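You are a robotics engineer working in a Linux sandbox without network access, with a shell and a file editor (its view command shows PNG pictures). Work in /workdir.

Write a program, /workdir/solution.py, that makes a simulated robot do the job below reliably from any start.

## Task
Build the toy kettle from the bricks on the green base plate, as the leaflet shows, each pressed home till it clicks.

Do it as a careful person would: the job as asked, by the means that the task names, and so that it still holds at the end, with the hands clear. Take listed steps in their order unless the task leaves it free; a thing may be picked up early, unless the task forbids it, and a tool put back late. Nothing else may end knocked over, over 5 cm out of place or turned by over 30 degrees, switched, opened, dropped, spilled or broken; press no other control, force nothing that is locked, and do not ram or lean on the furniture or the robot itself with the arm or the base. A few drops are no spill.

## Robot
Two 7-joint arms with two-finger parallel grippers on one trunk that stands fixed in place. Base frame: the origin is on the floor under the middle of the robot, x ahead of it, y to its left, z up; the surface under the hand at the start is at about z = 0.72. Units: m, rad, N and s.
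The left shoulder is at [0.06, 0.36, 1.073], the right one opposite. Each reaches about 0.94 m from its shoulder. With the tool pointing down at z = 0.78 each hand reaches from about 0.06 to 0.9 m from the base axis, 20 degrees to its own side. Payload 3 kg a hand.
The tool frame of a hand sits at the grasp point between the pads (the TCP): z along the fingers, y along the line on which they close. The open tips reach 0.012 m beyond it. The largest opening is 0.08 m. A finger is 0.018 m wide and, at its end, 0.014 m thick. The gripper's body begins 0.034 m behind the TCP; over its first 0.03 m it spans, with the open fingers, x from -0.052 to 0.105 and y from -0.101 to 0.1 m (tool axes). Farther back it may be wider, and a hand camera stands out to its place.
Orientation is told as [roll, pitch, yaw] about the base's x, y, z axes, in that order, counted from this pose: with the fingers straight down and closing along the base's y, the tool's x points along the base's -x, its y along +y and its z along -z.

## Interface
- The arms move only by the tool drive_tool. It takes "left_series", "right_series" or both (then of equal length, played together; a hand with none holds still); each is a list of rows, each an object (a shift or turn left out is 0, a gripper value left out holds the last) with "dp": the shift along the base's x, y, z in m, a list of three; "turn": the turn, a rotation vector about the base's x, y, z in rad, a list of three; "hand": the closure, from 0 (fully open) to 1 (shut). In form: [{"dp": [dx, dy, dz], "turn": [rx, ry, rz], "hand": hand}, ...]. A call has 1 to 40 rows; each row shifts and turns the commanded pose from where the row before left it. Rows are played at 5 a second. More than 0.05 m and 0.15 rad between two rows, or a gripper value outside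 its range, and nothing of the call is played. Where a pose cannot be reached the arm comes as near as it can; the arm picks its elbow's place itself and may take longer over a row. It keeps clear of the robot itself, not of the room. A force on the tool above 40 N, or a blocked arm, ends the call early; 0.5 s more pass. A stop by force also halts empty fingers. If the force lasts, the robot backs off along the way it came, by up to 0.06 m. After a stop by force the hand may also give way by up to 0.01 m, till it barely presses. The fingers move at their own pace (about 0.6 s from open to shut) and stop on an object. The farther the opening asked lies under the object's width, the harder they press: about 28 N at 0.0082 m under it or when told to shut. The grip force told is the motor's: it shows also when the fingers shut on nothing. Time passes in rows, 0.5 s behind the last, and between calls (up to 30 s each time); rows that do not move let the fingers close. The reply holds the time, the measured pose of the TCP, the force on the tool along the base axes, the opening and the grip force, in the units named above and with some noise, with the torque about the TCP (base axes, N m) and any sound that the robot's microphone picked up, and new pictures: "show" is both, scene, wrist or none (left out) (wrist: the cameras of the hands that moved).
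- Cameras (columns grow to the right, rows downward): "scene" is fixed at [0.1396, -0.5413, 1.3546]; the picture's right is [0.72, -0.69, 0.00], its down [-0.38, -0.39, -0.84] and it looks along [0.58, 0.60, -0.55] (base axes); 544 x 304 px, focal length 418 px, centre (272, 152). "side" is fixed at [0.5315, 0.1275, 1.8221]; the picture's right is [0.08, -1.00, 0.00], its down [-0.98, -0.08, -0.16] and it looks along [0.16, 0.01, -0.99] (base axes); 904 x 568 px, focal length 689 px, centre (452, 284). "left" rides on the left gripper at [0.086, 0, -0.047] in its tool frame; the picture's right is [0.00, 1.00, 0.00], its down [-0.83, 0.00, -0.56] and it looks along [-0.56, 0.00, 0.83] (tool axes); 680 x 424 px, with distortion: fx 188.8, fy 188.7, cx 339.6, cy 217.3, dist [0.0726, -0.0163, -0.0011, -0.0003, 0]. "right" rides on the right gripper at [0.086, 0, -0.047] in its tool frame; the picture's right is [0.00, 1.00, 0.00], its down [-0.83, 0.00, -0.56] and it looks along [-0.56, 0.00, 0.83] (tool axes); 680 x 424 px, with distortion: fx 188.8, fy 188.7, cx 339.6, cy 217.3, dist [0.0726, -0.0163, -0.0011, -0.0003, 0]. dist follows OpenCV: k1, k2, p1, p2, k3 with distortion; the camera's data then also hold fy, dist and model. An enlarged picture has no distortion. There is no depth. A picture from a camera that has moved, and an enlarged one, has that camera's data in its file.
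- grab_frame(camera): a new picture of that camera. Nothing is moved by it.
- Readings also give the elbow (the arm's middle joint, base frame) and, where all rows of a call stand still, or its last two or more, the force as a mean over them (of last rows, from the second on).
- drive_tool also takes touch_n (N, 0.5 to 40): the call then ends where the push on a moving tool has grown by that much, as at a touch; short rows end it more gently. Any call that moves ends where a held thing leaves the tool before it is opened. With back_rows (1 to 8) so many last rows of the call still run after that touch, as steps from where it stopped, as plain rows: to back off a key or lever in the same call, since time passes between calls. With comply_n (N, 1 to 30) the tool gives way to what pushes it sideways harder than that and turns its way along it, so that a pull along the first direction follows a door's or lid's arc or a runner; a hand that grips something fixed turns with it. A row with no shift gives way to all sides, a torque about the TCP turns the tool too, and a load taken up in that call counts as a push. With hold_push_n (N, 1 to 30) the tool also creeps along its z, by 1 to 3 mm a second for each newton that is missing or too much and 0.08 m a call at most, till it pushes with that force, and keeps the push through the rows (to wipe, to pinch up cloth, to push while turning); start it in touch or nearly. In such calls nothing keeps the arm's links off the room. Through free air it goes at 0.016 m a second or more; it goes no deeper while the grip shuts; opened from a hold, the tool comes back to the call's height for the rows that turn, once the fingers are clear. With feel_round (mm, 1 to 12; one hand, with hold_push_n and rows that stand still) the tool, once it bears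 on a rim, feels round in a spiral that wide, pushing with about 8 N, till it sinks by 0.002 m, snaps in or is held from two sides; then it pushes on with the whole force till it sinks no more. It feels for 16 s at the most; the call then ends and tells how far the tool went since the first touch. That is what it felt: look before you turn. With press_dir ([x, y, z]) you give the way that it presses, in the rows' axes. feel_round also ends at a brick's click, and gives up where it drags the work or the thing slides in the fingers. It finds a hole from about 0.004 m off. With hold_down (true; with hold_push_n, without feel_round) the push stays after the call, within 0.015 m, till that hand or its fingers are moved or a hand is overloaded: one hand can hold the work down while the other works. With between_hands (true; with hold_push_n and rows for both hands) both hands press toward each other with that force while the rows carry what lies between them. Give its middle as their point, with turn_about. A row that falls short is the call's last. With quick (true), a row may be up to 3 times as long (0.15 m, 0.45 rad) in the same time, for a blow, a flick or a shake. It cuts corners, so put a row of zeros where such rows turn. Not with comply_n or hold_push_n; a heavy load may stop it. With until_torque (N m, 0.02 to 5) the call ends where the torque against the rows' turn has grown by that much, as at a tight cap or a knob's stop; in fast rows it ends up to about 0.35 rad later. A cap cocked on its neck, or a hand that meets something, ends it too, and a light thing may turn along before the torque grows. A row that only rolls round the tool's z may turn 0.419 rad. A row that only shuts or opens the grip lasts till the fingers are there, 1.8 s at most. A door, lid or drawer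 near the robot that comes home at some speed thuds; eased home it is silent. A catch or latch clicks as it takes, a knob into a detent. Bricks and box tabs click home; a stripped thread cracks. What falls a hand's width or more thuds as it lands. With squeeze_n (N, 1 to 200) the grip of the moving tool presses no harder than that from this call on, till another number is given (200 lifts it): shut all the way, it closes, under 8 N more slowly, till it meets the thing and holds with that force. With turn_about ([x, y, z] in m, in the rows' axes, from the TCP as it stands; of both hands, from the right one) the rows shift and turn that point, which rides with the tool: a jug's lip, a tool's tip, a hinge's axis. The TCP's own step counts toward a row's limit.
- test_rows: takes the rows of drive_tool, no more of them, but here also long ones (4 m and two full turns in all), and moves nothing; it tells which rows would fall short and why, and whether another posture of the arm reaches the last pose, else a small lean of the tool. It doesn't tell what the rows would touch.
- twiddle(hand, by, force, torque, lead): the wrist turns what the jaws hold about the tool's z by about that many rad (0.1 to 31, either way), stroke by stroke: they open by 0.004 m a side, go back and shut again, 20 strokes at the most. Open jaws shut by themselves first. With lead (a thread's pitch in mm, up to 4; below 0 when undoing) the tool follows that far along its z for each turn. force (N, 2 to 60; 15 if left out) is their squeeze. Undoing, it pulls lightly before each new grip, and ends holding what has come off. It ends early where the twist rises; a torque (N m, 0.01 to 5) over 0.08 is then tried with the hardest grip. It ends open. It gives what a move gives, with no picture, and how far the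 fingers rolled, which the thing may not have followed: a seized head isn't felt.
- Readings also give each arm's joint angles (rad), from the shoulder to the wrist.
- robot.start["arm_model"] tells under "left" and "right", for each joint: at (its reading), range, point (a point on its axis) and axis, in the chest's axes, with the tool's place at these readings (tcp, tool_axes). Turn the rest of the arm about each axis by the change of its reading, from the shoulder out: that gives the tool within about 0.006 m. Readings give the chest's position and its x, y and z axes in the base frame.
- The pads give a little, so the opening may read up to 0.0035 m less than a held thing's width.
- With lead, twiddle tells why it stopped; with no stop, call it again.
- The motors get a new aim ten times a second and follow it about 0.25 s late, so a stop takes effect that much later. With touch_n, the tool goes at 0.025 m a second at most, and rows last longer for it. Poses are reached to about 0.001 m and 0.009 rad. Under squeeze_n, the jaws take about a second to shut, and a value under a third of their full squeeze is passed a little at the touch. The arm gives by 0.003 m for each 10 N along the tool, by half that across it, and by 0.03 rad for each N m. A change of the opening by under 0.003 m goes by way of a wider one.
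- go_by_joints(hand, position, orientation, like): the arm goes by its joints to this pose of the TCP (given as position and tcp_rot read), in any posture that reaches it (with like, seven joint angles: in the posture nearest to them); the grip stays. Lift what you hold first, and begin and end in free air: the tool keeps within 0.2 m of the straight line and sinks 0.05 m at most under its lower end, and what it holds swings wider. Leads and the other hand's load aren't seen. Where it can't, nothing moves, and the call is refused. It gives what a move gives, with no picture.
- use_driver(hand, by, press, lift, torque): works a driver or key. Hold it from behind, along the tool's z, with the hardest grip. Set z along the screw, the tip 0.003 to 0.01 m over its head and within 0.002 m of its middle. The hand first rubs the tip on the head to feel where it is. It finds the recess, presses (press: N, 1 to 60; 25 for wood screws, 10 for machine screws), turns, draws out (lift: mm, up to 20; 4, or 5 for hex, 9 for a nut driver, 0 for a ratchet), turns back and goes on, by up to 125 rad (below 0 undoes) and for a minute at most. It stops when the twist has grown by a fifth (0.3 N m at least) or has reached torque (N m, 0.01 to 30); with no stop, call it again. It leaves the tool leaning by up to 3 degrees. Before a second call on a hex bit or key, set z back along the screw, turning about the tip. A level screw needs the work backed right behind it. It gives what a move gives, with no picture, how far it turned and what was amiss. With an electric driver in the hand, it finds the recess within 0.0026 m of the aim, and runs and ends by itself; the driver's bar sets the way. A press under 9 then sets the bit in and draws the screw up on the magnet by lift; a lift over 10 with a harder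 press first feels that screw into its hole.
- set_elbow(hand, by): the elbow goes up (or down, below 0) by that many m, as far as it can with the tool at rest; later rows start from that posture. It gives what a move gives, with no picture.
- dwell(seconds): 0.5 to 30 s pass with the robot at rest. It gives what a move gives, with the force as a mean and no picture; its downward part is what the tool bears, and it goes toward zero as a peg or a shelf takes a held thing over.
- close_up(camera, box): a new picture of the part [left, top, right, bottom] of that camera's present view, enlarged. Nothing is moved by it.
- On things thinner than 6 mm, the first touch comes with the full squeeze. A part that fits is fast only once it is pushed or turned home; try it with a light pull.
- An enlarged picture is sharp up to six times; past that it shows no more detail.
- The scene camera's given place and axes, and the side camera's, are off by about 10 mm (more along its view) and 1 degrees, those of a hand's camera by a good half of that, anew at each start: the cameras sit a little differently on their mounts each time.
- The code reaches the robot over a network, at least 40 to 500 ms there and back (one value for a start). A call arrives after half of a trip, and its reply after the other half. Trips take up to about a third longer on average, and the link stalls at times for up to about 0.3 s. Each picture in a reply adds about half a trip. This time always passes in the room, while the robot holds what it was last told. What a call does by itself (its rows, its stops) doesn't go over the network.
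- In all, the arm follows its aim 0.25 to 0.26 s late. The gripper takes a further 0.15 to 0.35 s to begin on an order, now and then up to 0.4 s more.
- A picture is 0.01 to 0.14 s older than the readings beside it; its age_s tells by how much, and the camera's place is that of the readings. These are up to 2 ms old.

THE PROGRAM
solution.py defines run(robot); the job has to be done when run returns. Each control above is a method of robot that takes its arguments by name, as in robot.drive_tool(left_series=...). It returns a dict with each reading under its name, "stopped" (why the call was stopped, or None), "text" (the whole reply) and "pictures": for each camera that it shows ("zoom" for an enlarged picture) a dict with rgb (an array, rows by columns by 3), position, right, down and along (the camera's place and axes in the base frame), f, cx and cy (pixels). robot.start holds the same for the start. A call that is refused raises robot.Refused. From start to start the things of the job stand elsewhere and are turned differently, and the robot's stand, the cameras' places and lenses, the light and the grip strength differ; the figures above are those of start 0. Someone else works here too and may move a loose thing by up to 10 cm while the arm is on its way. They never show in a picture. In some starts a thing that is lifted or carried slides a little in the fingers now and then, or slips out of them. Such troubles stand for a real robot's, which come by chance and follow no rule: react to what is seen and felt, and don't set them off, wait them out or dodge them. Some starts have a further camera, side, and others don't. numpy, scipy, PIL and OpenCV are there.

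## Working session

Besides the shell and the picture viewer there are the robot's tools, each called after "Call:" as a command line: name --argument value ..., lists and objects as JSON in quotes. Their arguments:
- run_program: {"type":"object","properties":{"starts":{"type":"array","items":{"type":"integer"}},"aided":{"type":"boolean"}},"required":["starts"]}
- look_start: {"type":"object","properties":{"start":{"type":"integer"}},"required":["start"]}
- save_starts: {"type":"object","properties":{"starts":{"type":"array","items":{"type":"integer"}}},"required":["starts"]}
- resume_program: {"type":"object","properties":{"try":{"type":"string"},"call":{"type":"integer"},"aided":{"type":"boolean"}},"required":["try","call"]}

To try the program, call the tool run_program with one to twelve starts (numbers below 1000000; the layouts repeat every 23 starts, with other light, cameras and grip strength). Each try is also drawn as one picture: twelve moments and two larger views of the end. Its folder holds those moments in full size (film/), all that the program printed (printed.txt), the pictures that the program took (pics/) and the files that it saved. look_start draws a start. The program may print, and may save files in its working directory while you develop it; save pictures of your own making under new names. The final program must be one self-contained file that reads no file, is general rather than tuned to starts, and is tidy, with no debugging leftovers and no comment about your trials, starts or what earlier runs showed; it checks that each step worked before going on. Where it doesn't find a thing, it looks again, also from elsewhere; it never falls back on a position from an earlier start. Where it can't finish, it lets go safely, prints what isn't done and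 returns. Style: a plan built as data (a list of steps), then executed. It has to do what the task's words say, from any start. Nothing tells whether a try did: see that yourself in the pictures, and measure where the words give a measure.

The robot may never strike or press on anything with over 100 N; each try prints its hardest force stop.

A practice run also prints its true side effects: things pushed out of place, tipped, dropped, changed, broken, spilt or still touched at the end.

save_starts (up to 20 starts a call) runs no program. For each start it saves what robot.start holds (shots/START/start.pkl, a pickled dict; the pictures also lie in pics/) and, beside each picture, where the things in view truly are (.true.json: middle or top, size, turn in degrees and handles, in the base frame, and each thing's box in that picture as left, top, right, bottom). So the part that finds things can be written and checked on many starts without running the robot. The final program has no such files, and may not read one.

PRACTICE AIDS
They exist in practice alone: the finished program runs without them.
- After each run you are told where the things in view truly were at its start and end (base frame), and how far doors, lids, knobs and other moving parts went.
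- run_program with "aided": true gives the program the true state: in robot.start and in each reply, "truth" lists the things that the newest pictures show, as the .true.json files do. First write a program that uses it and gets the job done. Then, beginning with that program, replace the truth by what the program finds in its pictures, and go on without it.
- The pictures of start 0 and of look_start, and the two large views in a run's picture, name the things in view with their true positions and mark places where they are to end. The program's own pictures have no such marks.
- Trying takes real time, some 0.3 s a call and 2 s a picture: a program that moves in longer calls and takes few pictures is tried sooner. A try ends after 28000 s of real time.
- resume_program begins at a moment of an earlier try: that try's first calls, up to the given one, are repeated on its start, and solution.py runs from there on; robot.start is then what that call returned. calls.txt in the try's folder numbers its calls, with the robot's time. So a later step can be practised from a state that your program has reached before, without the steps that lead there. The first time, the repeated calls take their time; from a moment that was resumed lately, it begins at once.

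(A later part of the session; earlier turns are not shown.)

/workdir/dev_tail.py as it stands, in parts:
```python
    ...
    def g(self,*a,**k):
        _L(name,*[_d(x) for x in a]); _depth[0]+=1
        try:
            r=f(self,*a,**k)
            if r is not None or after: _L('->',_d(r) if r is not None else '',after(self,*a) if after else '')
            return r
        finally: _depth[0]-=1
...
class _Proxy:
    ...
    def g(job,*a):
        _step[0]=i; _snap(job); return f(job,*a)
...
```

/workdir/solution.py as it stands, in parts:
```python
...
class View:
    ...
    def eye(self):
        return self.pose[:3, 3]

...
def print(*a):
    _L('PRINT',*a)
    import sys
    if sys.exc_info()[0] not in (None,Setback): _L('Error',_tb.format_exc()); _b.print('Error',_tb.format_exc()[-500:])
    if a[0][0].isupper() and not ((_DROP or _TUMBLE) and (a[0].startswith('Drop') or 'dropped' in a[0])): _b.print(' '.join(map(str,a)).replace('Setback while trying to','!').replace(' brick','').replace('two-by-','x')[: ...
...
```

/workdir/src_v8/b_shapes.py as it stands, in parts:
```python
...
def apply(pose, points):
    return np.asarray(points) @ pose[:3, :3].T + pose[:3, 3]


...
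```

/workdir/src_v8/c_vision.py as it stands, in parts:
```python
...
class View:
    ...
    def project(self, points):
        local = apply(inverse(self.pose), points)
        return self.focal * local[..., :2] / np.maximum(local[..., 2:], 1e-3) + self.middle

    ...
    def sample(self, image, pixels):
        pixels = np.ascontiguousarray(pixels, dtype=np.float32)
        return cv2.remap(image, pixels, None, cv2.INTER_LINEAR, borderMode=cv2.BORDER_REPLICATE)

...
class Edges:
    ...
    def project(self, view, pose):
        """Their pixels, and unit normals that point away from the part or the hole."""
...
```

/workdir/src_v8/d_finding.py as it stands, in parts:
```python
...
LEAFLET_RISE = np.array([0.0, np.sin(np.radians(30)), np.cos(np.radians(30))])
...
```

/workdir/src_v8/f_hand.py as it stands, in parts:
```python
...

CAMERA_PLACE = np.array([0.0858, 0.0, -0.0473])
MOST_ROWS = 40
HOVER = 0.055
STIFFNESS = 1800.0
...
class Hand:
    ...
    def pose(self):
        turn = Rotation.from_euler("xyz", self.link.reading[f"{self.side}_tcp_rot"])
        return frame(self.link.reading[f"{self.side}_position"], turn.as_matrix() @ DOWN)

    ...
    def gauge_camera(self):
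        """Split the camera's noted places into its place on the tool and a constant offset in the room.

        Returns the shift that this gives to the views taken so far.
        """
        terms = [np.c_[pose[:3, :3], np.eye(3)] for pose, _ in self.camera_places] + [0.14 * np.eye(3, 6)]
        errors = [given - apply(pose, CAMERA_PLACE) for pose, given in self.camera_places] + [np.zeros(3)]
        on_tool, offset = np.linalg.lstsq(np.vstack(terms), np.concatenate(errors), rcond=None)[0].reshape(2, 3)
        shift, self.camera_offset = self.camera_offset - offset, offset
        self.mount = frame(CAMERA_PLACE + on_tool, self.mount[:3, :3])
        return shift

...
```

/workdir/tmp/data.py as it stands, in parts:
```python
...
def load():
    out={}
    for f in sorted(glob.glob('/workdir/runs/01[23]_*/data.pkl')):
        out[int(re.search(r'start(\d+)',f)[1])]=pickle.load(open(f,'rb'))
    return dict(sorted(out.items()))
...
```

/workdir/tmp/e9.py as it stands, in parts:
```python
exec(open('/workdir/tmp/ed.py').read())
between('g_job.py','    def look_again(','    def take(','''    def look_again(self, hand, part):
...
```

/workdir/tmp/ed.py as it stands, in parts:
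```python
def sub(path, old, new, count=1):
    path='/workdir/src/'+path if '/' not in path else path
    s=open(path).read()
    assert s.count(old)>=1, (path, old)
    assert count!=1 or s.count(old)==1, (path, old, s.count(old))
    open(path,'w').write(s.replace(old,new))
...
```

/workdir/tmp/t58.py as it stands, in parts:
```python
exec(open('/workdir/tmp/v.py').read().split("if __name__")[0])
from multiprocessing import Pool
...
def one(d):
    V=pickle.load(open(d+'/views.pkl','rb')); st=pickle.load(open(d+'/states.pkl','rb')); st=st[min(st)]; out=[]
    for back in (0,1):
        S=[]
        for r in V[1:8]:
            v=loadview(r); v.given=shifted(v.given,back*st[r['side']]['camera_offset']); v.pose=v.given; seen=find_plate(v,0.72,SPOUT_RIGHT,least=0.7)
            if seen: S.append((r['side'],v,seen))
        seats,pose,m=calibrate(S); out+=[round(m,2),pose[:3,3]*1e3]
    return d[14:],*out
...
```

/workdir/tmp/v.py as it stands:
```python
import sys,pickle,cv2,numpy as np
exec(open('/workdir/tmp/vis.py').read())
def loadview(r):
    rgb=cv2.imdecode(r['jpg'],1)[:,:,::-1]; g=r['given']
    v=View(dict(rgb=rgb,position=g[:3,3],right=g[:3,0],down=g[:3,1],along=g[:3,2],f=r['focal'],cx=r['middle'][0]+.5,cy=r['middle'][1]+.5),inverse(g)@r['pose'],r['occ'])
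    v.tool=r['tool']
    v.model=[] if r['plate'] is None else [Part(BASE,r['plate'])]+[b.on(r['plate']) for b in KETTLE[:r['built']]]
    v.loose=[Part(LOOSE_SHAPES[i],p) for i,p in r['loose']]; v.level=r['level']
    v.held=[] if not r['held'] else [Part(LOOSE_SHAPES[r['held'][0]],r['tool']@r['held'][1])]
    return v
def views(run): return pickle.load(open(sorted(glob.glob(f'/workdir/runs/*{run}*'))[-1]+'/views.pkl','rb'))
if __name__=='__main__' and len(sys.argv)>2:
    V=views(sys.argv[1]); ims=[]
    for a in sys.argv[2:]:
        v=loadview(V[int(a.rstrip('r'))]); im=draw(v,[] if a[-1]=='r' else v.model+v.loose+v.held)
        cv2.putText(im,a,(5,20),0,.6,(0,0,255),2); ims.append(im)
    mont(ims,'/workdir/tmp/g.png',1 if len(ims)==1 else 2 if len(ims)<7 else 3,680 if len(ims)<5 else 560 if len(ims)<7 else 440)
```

View /workdir/tmp/leaf_check.png

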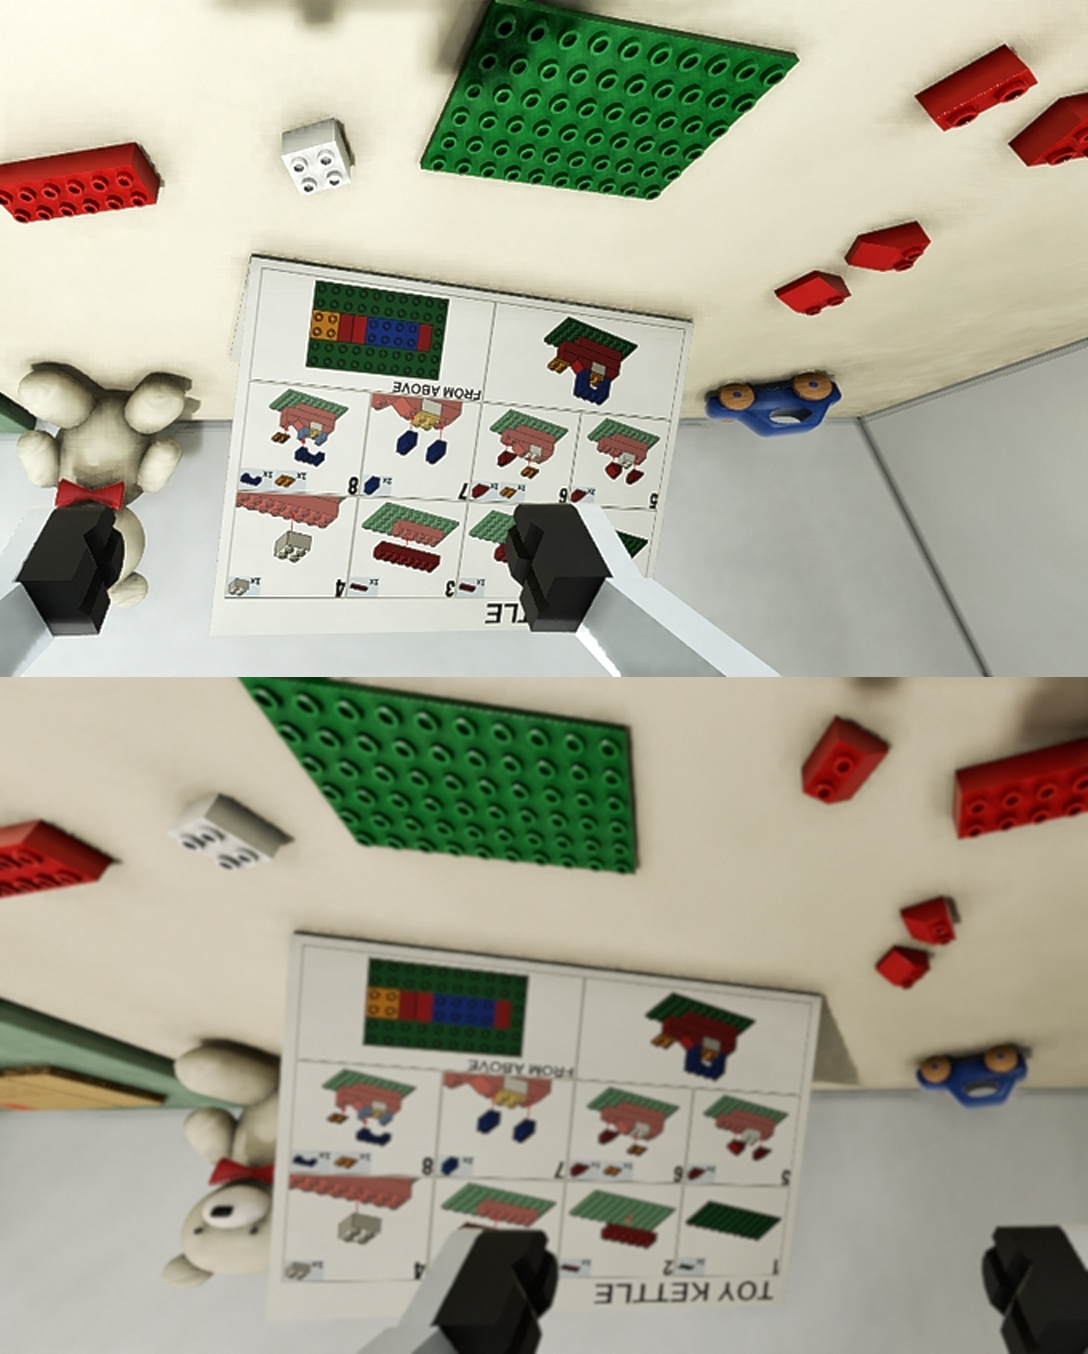

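```bash
cd /workdir && cat > tmp/t59.py <<'E'
exec(open('/workdir/tmp/v.py').read().split("if __name__")[0])
ims=[]
for d in sorted(glob.glob('/workdir/runs/03[89]_*'))[:23]:
    V=pickle.load(open(d+'/views.pkl','rb')); st=pickle.load(open(d+'/states.pkl','rb'))
    L=[s['table']['leaflet'] for s in st.values() if s['table']['leaflet'] is not None][0]
    v=loadview(V[9]); a,b=np.meshgrid(np.linspace(-.2,.2,300),np.linspace(.115,0.0,86))
    P=apply(L,a[...,None]*[1,0,0]+b[...,None]*LEAFLET_RISE)
    im=v.sample(v.rgb,v.project(P)).clip(0,255).astype(np.uint8)[:,:,::-1].copy(); cv2.putText(im,d[-3:],(2,12),0,.4,(0,0,255),1); ims.append(im)
ims.append(0*ims[0]); cv2.imwrite('/workdir/tmp/g.png',np.vstack([np.hstack(ims[i:i+4]) for i in range(0,24,4)]))
E
python tmp/t59.py; for s in 145 146; do grep -n -B3 "el0.40\|el0.39" runs/038_start$s/log.txt | cut -c1-190 | head -12; done
```

```text
264- 266.6 #141  look right v53 f288
265- 266.6 #141  lay left [627.   435.   719.98] -90.0
266- 270.8 #142   . r 9  [ 659.8 -392.   938.3] err [-0.2  -2.   -1.68] [ 0.11 -0.11  0.  ] F [0.1, 0.3, -0.4] o80.2 el-0.29/0.05 
267: 274.8 #143   . l 16  [625.9 434.3 772.4] err [-1.19  0.48 -1.31] [ 0.12 -0.   -0.1 ] F [-1.1, 0.1, -0.8] o30.6 el0.40/0.23 
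268- 274.8 #143   inspect left .. 0.0400
269- 274.8 #144    look left v54 f332
270- 274.8 #144    -> [<red sloped bri [735.58 402.41 719.98] -94.1 q0.85> <blue one-by-tw [699.7  463.87 719.98] 10.3 q0.91>] 
271: 280.1 #145   . l 13 {'touch_n': 3.0} [627.2 432.9 739.6] err [ 0.11 -0.92  3.89] [ 0.12 -0.   -0.1 ] F [0.1, 0.0, 0.8] o30.6 el0.40/0.23  stopped in row 13 (left hand): TOUCH; the comma
272: 282.0 #146   . l 2  [627.2 433.  739.6] err [0.  0.1 0. ] [0. 0. 0.] F [0.4, 0.7, 0.2] o40.6 el0.40/0.23 
273: 283.6 #147   . l 4  [626.8 432.5 794.8] err [-0.4 -0.4  0.2] [0. 0. 0.] F [0.0, 0.0, -0.1] o40.6 el0.40/0.24 
--
279- 283.6 #148  search_fallen 0
587- 501.2 #282  search_fallen 1
588- 501.2 #282  SNAP 282 step 10
589- 501.2 #282  take left <red sloped bri [805.9  485.29 720.26] 1.3 q0.91> <grip c0.0 [ 0.   0.  15.4] sw[ 0. -0.  0.] y180 o42>
590: 506.3 #283   . l 18  [806.  485.2 788.9] err [ 0.1  -0.09 -1.76] [ 0.29  0.01 -0.04] F [-0.1, -0.5, 0.2] o40.7 el0.40/-0.05 
591- 506.3 #283   inspect left .. 0.0350
592- 506.3 #284    look left v83 f506
593- 506.3 #284    -> [<red sloped bri [805.23 486.02 720.26] 1.4 q0.84>] 
594: 508.3 #285   . l 3  [804.7 485.  763.4] err [-0.53 -1.02  0.34] [-0.17  0.11 -0.1 ] F [0.2, 0.1, 0.6] o40.7 el0.39/-0.14 
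595: 510.3 #286   . l 7 {'touch_n': 5.0} [804.7 488.  735.7] err [-0.53  1.98  0.04] [-0.17  0.11 -0.1 ] F [0.2, 0.3, 0.1] o40.7 el0.40/-0.13 
596: 511.9 #287   . l 2  [805.7 487.3 735.8] err [0.47 1.28 0.14] [-0.17  0.11 -0.1 ] F [0.3, 0.0, -1.4] o31.1 el0.40/-0.12 
```

View /workdir/tmp/g.png

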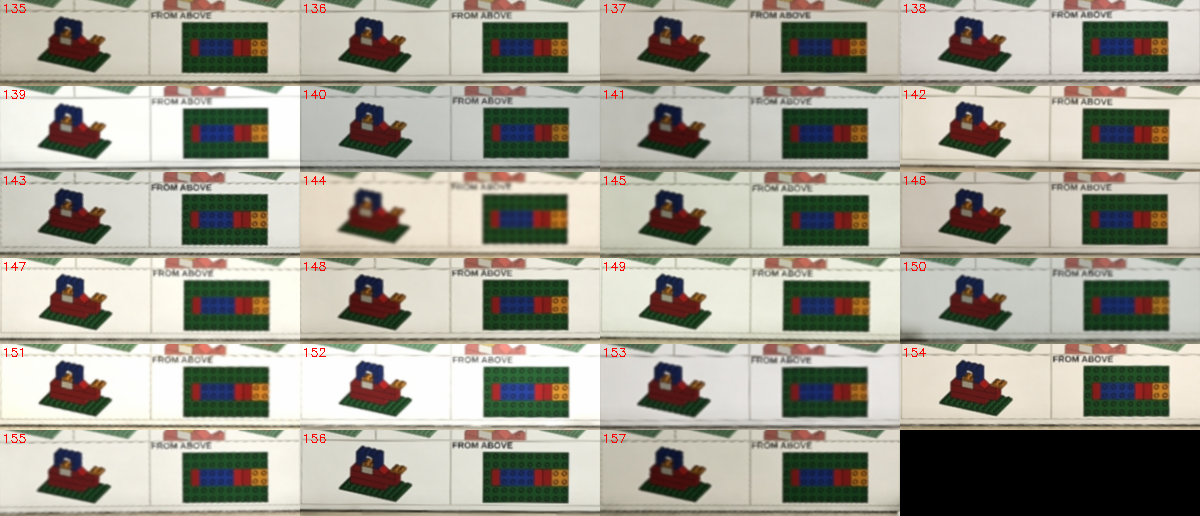

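```bash
cd /workdir && python - <<'E'
exec(open('tmp/ed.py').read())
sub('src/f_hand.py','''CAMERA_PLACE = np.array([0.0858, 0.0, -0.0473])
''','''CAMERA_PLACE = np.array([0.0858, 0.0, -0.0473])
CAMERA_PLACE_WEIGHT = 0.14      # how much that nominal place counts against a measured one
''')
sub('src/f_hand.py','''        terms = [np.c_[pose[:3, :3], np.eye(3)] for pose, _ in self.camera_places] + [0.14 * np.eye(3, 6)]
        errors = [given - apply(pose, CAMERA_PLACE) for pose, given in self.camera_places] + [np.zeros(3)]
        on_tool, offset = np.linalg.lstsq(np.vstack(terms), np.concatenate(errors), rcond=None)[0].reshape(2, 3)
''','''        terms = [np.c_[pose[:3, :3], np.eye(3)] for pose, _ in self.camera_places]
        errors = [given - apply(pose, CAMERA_PLACE) for pose, given in self.camera_places]
        terms, errors = np.vstack([*terms, CAMERA_PLACE_WEIGHT * np.eye(3, 6)]), np.ravel([*errors, np.zeros(3)])
        on_tool, offset = np.linalg.lstsq(terms, errors, rcond=None)[0].reshape(2, 3)
''')
E
./build.sh final; wc -l solution.py; awk 'length>120' solution.py | wc -l; grep -n -E "open\(|pickle|truth|import os|_DROP|debug|TODO|start [0-9]|trial|earlier" solution.py; grep -n "print(" solution.py; python - <<'E'
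import ast,re
s=open('/workdir/solution.py').read(); t=ast.parse(s)
names=set()
for n in ast.walk(t):
    if isinstance(n,(ast.FunctionDef,ast.ClassDef)): names.add(n.name)
for n in t.body:
    if isinstance(n,ast.Assign):
        for x in ast.walk(n):
            if isinstance(x,ast.Name) and isinstance(x.ctx,ast.Store): names.add(x.id)
    if isinstance(n,(ast.Import,ast.ImportFrom)):
        for a in n.names: names.add(a.asname or a.name)
print([n for n in names if len(re.findall(r'\b'+n+r'\b',s))<2])
E
grep -n "#" solution.py | grep -v -- "-----" | cut -c1-170; sed -n '/^SURE\|^FAIR\|^LIKELY/,/^def calibrate/p' src/d_finding.py | head -5; cp solution.py tmp/final_v9.py; rm -rf src_v9; cp -r src src_v9
```

```text
2168 solution.py
0
2163:                print(f"Setback while trying to {name}: {trouble}")
2166:            print("Not done:", "; ".join(name for name, _, _ in PLAN[number:]))
2168:    print("The kettle is built.")
['ON_LEFT', 'ON_FRONT', 'run', 'ON_BACK', 'ON_RIGHT']
188:    quality: float = 0.0        # the share of its edges that a fit found
189:    evidence: float = 0.0       # the edge samples found, less those missed
190:    stray: bool = False         # it does not simply stand on the table
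237:    tips: float = 0.003     # how far the fingertips stay over its underside
238:    grip: float = 0.0       # where along its length it is pressed
482:LIKELY, FAIR, SURE = 0.35, 0.47, 0.55       # qualities of a fit
810:WRIST_ROOM, ELBOW_ROOM = 0.16, 0.02     # how far they may go out beyond the shoulder; the forearm has to clear the room
943:FAR_OUT = 0.8       # the distance from a shoulder beyond which an upright hand does not reach
1069:    doubted: list = field(default_factory=list)         # parts seen from afar that a close look did not bear out
1070:    tried: Counter = field(default_factory=Counter)     # how often each grip has been used on a stray part
1375:CAMERA_PLACE_WEIGHT = 0.14      # how much that nominal place counts against a measured one
1381:PRESS_SLANT = 0.3       # the arm gives outward under a load, so a press aims inward by this slope
1382:PRESS_TILT = 0.00062    # and against the tilt that each newton causes
1383:ENGAGED = 0.003         # how high a part stands that has found its studs but is not pressed home
1547:        for _ in range(3):      # a stop by force halts the fingers half way
1605:TROUBLES = (Setback, ValueError, IndexError, cv2.error)     # a fit may also break down on a useless picture
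1606:PATIENCE = 2000.0       # seconds after which the job is given up
LIKELY, FAIR, SURE = 0.35, 0.47, 0.55       # qualities of a fit
LEAST_EVIDENCE = 40


def square(radius):
```

```bash
cd /workdir && cat src/d_finding.py
```

```text
# ---------------------------------------------------------------------------- finding

LIKELY, FAIR, SURE = 0.35, 0.47, 0.55       # qualities of a fit
LEAST_EVIDENCE = 40


def square(radius):
    return np.ones((int(radius) * 2 + 1,) * 2, np.uint8)


def patches(view, mask):
    """The connected patches of a mask that lie mostly within the picture."""
    mask = cv2.morphologyEx(mask.astype(np.uint8), cv2.MORPH_CLOSE, square(view.focal / 200))
    for contour in cv2.findContours(mask, cv2.RETR_EXTERNAL, cv2.CHAIN_APPROX_NONE)[0]:
        if len(contour) > 30 and view.contains(contour[:, 0]).mean() > 0.8:
            yield cv2.drawContours(np.zeros_like(mask), [contour], -1, 1, -1).astype(bool)


def outline_guesses(view, shape, mask, level, screened=False):
    """The poses on the table in which the shape covers most of a patch, with that share."""
    height = level + shape.height / 2
    border = cv2.convexHull(cv2.findNonZero(mask.astype(np.uint8)))
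    possible = cv2.fillConvexPoly(np.zeros(mask.shape, np.uint8), border, 1) | screened
    gain = np.where(possible, mask, -1.0).astype(np.float32)
    ground = view.on_level(border[:, 0], height)
    centre = (ground.min(axis=0) + ground.max(axis=0)) / 2
    half = np.ptp(ground, axis=0).max() / 2 + np.hypot(*shape.half) + 0.01
    if half > 0.3:
        return []
    cell = max(0.001, half / 90)
    steps = np.arange(-half, half, cell)
    grid = centre + np.stack([*np.meshgrid(steps, steps), np.zeros((len(steps),) * 2)], axis=2)
    pixels = view.project(grid)
    plan = view.sample(gain, pixels) * view.contains(pixels, 0)
    guesses = []
    for yaw in np.arange(0, 2 * np.pi / shape.symmetry - 1e-6, np.radians(4)):
        pose = frame([*centre[:2], level], rot_z(yaw))
        hull = (view.on_level(view.project(apply(pose, shape.hull)), height) - grid[0, 0])[:, :2] / cell
        start = np.floor(hull.min(axis=0))
        size = np.minimum(np.ceil(hull.max(axis=0) - start + 1).astype(int), len(steps))
        template = cv2.fillConvexPoly(np.zeros(size[::-1], np.float32),
                                      cv2.convexHull(((hull - start) * 8).astype(np.int32)), 1.0, shift=3)
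        cover = cv2.GaussianBlur(cv2.matchTemplate(plan, template, cv2.TM_CCORR), (0, 0), 1.5)
        _, best, _, place = cv2.minMaxLoc(cover)
        guesses.append((best / max(np.sum(plan > 0.5), 1), Part(shape, shifted(pose, [*(place - start) * cell, 0]))))
    return distinct(guesses, 6 if shape.sloped else 2)


def distinct(guesses, count):
    """The best of some (merit, part) pairs, no two of them turned nearly alike."""
    kept = []
    for merit, part in sorted(guesses, key=lambda guess: -guess[0]):
        n = part.shape.symmetry
        if all(abs(wrap(n * (heading(part.pose) - heading(other.pose)))) > 0.3 * n for _, other in kept):
            kept.append((merit, part))
    return kept[:count]


def fit_nearby(view, part, others):
    """Fit a part; where that fits poorly, try it half a stud to either side as well."""
    first = fit(view, [part], others)
    if first.quality > 0.65 or not part.shape.long:
        return first
    fits = [fit(view, [replace(part, pose=part.pose @ frame([x, 0, 0]))], others) for x in (-0.007, 0.007)]
    return max([first, *fits], key=lambda part: part.quality)


def find_coloured(view, shapes, level, allowed, others):
    for mask in patches(view, (view.colours[shapes[0].colour] > 0.5) & allowed):
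        whole = mask.sum()
        while mask.sum() > max(0.08 * whole, 60):
            guesses = [guess for shape in shapes for guess in outline_guesses(view, shape, mask, level)]
            best = max((cover for cover, _ in guesses), default=0.0)
            fits = [(cover, fit_nearby(view, part, others)) for cover, part in guesses if cover > max(0.7 * best, 0.1)]
            _, part = max(fits, key=lambda pair: pair[0] * pair[1].quality ** 2, default=(0, None))
            if part is None or part.quality < LIKELY:
                break
            yield part
            mask = mask & ~view.silhouette(part.hull, 2)


def find_white(view, shapes, level, allowed, others, face=UPRIGHT):
    """White hardly differs from the table, so it is sought by its edges around small dark spots."""
    shape, = shapes
    lying, height = shape.lying(face)[0], level + shape.height
    grey = np.log(view.rgb.mean(axis=2) + 10)
    scale = view.scale(view.on_level(view.size / 2, height))
    plain = cv2.erode(((view.colours["white"] > 0.6) & allowed).astype(np.uint8), square(3))
    dark = np.minimum(cv2.morphologyEx(grey, cv2.MORPH_BLACKHAT, square(0.004 * scale)), 0.6)
    dark = cv2.morphologyEx(dark, cv2.MORPH_OPEN, square(0.0007 * scale))
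    detail = cv2.GaussianBlur(dark * plain, (0, 0), 0.009 * scale)
    slopes = cv2.merge([cv2.Sobel(grey, cv2.CV_32F, *order) * plain / 8 for order in ((1, 0), (0, 1))])
    shifts = np.array(list(product(np.arange(-14, 15) * 0.001, repeat=2)))
    for _ in range(5):
        pixel = np.array(cv2.minMaxLoc(detail)[3])
        centre = view.on_level(pixel, height)
        cv2.circle(detail, pixel.tolist(), int(0.03 * view.scale(centre)), 0.0, -1)
        moves = shifts * view.scale(centre)
        guesses = []
        for yaw in np.radians(np.arange(0, 90, 7.5)):
            part = Part(shape, frame([*centre[:2], level], rot_z(yaw)) @ lying)
            edges = visible_edges(view, [part], others)
            if len(edges.points) > (100 if face == UPRIGHT else 60):
                pixels, normals = edges.project(view, part.pose)
                rise = np.sum(view.sample(slopes, pixels[None] + moves[:, None]) * normals, axis=2)
                merit = np.clip(np.where(edges.types == HOLE, 2 * rise, np.abs(rise)), -0.04, 0.04).mean(axis=1)
                moved = view.on_level(pixel + moves[merit.argmax()], height)
                guesses.append((merit.max(), replace(part, pose=shifted(part.pose, moved - centre))))
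        for _, part in distinct(guesses, 2 if face == UPRIGHT else 1):
            part = fit(view, [part], others, reach=0.002)
            holes = view.sample(dark, view.project(apply(part.pose, shape.tops))[None])[0]
            if view.share(part) > 0.6 and (np.sort(holes)[1] > 0.05 if face == UPRIGHT else part.quality > LIKELY):
                yield part


def open_ground(view, screens):
    return ~np.any([view.silhouette(points) for points in screens], axis=0)


def find_parts(view, level, others=(), screens=(), expected=(), least=SURE):
    """The loose parts that stand on the table in full view. Others and screens are known things."""
    allowed = open_ground(view, [*screens, *(other.hull for other in others if other.shape is not BASE)])
    candidates = [fit(view, [part], others) for part in expected if view.shows(part, 0.8)]
    for colour in sorted({shape.colour for shape in LOOSE_SHAPES}):
        finder = find_white if colour == "white" else find_coloured
        candidates += finder(view, [shape for shape in LOOSE_SHAPES if shape.colour == colour], level, allowed, others)
    found = []
    for part in sorted(candidates, key=lambda part: (LIKELY - part.quality) * len(part.shape.points)):
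        if (part.quality >= least and view.shows(part, 0.9) and view.share(part) > 0.35
                and not any(part.overlaps(other) for other in found)
                and not any(part.enters(other, 0.002) for other in others)):
            found.append(part if part.stray else replace(part, pose=levelled(part.pose, level)))
    return found


def find_plate(view, level, axes, bricks=(), least=SURE):
    """The base plate, turned roughly like these axes, as a camera of uncertain seat sees it, or None."""
    green, coloured = view.colours["green"] > 0.5, view.colours["white"] < 0.5
    masks = {np.sum(mask & green): mask & green for source in (green, coloured) for mask in patches(view, source)}
    fits = []
    for area in sorted(area for area in masks if area > 200)[-4:]:
        guesses = [guess for lift in (-0.012, 0.0, 0.012)
                   for guess in outline_guesses(view, BASE, masks[area], level + lift, coloured & ~green)]
        for cover, part in sorted(guesses, key=lambda guess: -guess[0])[:3]:
            if cover > 0.6:
                rough = fit(view, model(part.turned_like(axes).pose, bricks), freedom=ANY_WAY, reach=0.005)
                fits.append(fit(view, model(rough.pose, bricks), freedom=ANY_WAY))
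    return max((part for part in fits if part.quality >= least), key=lambda part: part.quality, default=None)


def fit_model(view, plate, bricks, others, freedom=ON_TABLE):
    """The model about where it was; if it fits poorly there, it is tried some way to all sides as well."""
    fits = (fit(view, model(plate @ frame([x, y, 0]), bricks), others, freedom, reach=0.004)
            for x, y in product((0, -0.006, 0.006), repeat=2))
    first = next(fits)
    return first if first.quality > 0.68 else max([first, *fits], key=lambda part: part.evidence)


def stud_off(view, seen, bricks, others):
    """Whether a fitted model would fit still better a whole stud to some side."""
    fits = (fit(view, model(seen.pose @ frame([x, y, 0]), bricks), others)
            for x, y in ((PITCH, 0), (-PITCH, 0), (0, PITCH), (0, -PITCH)))
    return any(part.quality > seen.quality and part.evidence > seen.evidence for part in fits)


def unexplained(view, colour, known, screens):
    """The larger patches of a colour that no known thing accounts for."""
    scale = view.scale(view.on_level(view.size / 2, known[0].pose[2, 3]))
    mask = view.colours[colour] > 0.5
    for points in (*screens, *(part.hull for part in known if part.shape.colour == colour)):
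        mask &= ~view.silhouette(points, int(0.001 * scale) + 1)
    speck = cv2.getStructuringElement(cv2.MORPH_ELLIPSE, square(0.0015 * scale).shape)
    mask = cv2.morphologyEx(mask.astype(np.uint8), cv2.MORPH_OPEN, speck)
    _, labels, stats, _ = cv2.connectedComponentsWithStats(mask)
    areas = np.r_[0, stats[1:, cv2.CC_STAT_AREA]]
    return (areas > 0.2 * areas.max())[labels]


def touching_planes(view, colour, mask, known):
    """Planes through the eye that touch a patch, each with the trust that the part really ends there."""
    border = cv2.convexHull(cv2.findNonZero(mask.astype(np.uint8)))[:, 0]
    margin = int(0.003 * view.scale(view.on_level(border.mean(axis=0), known[0].pose[2, 3]))) + 1
    trust = np.zeros(mask.shape)
    trust[margin:-margin, margin:-margin] = 1.0
    for part in known[1:]:
        beside = view.silhouette(part.hull, margin)
        trust[beside] = np.minimum(trust[beside], 0.003 if part.shape.colour == colour else 0.1)
    for angle in np.arange(16) * np.pi / 8:
        way = np.array([np.cos(angle), np.sin(angle)])
        pixel = border[np.argmax(border @ way)]
        normal = unit(np.cross(*view.rays([pixel + [-way[1], way[0]], pixel])))
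        yield normal, normal @ view.eye, trust[pixel[1], pixel[0]]


def positions_between(shape, planes, level, turns):
    """For each turn: the misfit and the position with which a shape best fills the room between planes and table."""
    normals, offsets, trust = map(np.array, zip(*planes, (-UP, -level, 3.0)))
    touching = np.r_[np.ones(len(planes)), 0.0]
    turned = (normals @ turns).astype(np.float32)
    room = offsets - reduce(np.maximum, (turned @ point for point in shape.extremes.astype(np.float32)))
    weights = np.tile(np.minimum(trust, touching) + 0.01, (len(turns), 1))
    squares = (normals[:, :, None] * normals[:, None]).reshape(-1, 9)
    for _ in range(8):
        stiffness, pull = (weights @ squares).reshape(-1, 3, 3), (weights * room) @ normals
        positions = np.linalg.solve(stiffness, pull[..., None])[..., 0]
        beyond = positions @ normals.T - room
        weights = np.where(beyond > 0, trust, touching) / np.hypot(1, beyond / 0.002) + 1e-4
    return np.sum(weights * beyond ** 2, axis=1), positions


def coloured_strays(views, shape, level, known, screens):
    """Poses, turned in any way, that agree with the outlines of a part in several views."""
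    masks = [(view, unexplained(view, shape.colour, known, screens)) for view in views]
    planes = [plane for view, mask in masks if mask.any() for plane in touching_planes(view, shape.colour, mask, known)]
    if len(planes) < 32:
        return []
    upright = [rot_z(yaw) for yaw in np.radians(np.arange(0, 360, 3))]
    turns = Rotation.random(20000, random_state=0).as_matrix()
    nudges = rot(np.random.default_rng(0).normal(0, 0.05, (20000, 3)))
    best = np.argsort(positions_between(shape, planes, level, turns)[0])[:1000]
    turns = np.concatenate([nudges @ np.repeat(turns[best], 20, axis=0), upright])
    misfits, positions = positions_between(shape, planes, level, turns)
    guesses = []
    for i in np.argsort(misfits * (1.5 - 0.5 * turns[:, 2, 2] ** 3))[:3000]:
        guess = Part(shape, frame(positions[i], turns[i]))
        if not any(guess.enters(part, 0.003) for part in known) and all(
                angle_between(guess.turned_like(other.pose[:3, :3]).pose, other.pose) > 0.2 for other in guesses):
            guesses.append(guess)
            if len(guesses) == 30:
                break
    return guesses


def white_strays(views, shape, level, known, screens):
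    """Poses on any face near the table, and with the studs up at any height to which the known things reach."""
    heights = np.arange(level, max(part.hull[:, 2].max() for part in known) + 0.01, 0.0106)
    lies = [*product(heights, [UPRIGHT]), *product(heights[:2], range(1, len(shape.lies)))]
    for view, (height, face) in product(views, lies):
        for part in find_white(view, [shape], height, open_ground(view, screens), known, face):
            yield fit(view, [part], known, ANY_WAY)


def find_stray(views, shape, level, known, screens):
    """A part that several views show lying in any way, also on other things, or None."""
    def best(guesses, reach, count):
        fits = [fit(views[0], [guess], known, ANY_WAY, reach=reach, more_views=views[1:]) for guess in guesses]
        fits = [part for part in fits if not any(part.enters(other, reach - 0.001) for other in known)]
        return sorted(fits, key=lambda part: -part.evidence)[:count]

    finder = white_strays if shape.colour == "white" else coloured_strays
    rough = best(finder(views, shape, level, known, screens), 0.005, 6)
    turn_over = frame([0, 0, shape.height], shape.lies[ON_STUDS])
    for part in best(rough + [replace(part, pose=part.pose @ turn_over) for part in rough], 0.003, 1):
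        if part.quality >= FAIR and part.evidence >= LEAST_EVIDENCE:
            return replace(part, stray=True)
    return None


def calibrate(sightings):
    """From (camera name, view, plate) triples: each camera's true seat, the plate's pose, the misfit."""
    names = sorted({name for name, _, _ in sightings})
    guess = sightings[0][2].pose
    matches = []
    for name, view, plate in sightings:
        plate = plate.turned_like(guess[:3, :3])
        edges = visible_edges(view, [plate])
        pixels, normals, offsets, weights = match_edges(view, edges, plate.pose, 2.0)
        matches.append((name, view, edges.points, pixels + normals * offsets[:, None], normals, weights))

    def unpack(x):
        seats = {name: frame(seat[:3], rot(seat[3:])) for name, seat in zip(names, x[4:].reshape(-1, 6))}
        return seats, frame(guess[:3, 3] + x[:3], rot_z(heading(guess) + x[3]))

    def misfits(x):
        seats, pose = unpack(x)
        for name, view, points, pixels, normals, weights in matches:
            local = apply(inverse(view.given @ seats[name]) @ pose, points)
            seen = view.focal * local[:, :2] / local[:, 2:] + view.middle
            yield weights * np.sum((seen - pixels) * normals, axis=1)

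    solved = least_squares(lambda x: np.concatenate([*misfits(x), 30 * x[4:]]), np.zeros(4 + 6 * len(names)),
                           loss="soft_l1", f_scale=0.7, x_scale=0.01)
    return *unpack(solved.x), max(np.mean(np.abs(misfit)) for misfit in misfits(solved.x))


LEAFLET_WIDTH, LEAFLET_LENGTH, LEAFLET_DEPTH = 0.42, 0.305, 0.195
LEAFLET_RISE = np.array([0.0, np.sin(np.radians(30)), np.cos(np.radians(30))])
PRINT_MIDDLE, PRINT_WIDTH = 0.011, 0.282


def find_leaflet(views, level, plate):
    """The pose of the leaflet's lower edge: the plane on which two views of its prints agree."""
    inks = [cv2.merge([view.colours[ink] * ~view.silhouette(plate.hull, 3) for ink in ("green", "red", "blue")])
            for view in views]

    def agreement(place, cell):
        pose = frame([place[0], plate.pose[1, 3], level], rot_z(3 * place[1] - np.pi / 2))
        across, up = np.meshgrid(np.arange(-0.34, 0.34, cell), np.arange(0.015, 0.2, cell))
        points = apply(pose, across[..., None] * [1, 0, 0] + up[..., None] * LEAFLET_RISE)
        first, second = (view.sample(ink, view.project(points)) for view, ink in zip(views, inks))
        return first * second, across, up, pose

    best = plate.pose[0, 3] + 0.25, 0.0
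    for stride, count, cell, used in ((0.014, 14, 0.008, 1), (0.004, 6, 0.003, 3), (0.001, 3, 0.002, 3)):
        steps = np.arange(-count, count + 1) * stride
        best = max(product(best[0] + steps, best[1] + steps),
                   key=lambda place: agreement(place, cell)[0][..., :used].sum())
    both, across, up, pose = agreement(best, 0.002)
    lowest = across[(both[..., 0] > 0.3) & (up < 0.1)]
    if len(lowest) < 100:
        return None
    left, right = np.percentile(lowest, [2, 98])
    return pose @ frame([(left + right) / 2 - PRINT_MIDDLE, 0, 0]) if abs(right - left - PRINT_WIDTH) < 0.03 else None


def find_table_edge(view, level):
    """How far ahead the table begins: the sharpest line that runs right across the picture."""
    ahead, across = np.arange(0.45, 0.65, 0.001), view.eye[1] + np.arange(-0.2, 0.2, 0.002)
    grid = np.stack([*np.meshgrid(ahead, across), np.full((len(across), len(ahead)), level)], axis=2)
    change = np.linalg.norm(np.diff(view.sample(view.rgb, view.project(grid)), axis=1), axis=2)
    sharpness = np.percentile(change, 30, axis=0)
    return ahead[np.flatnonzero(sharpness > 0.6 * sharpness.max())[-1]]
```

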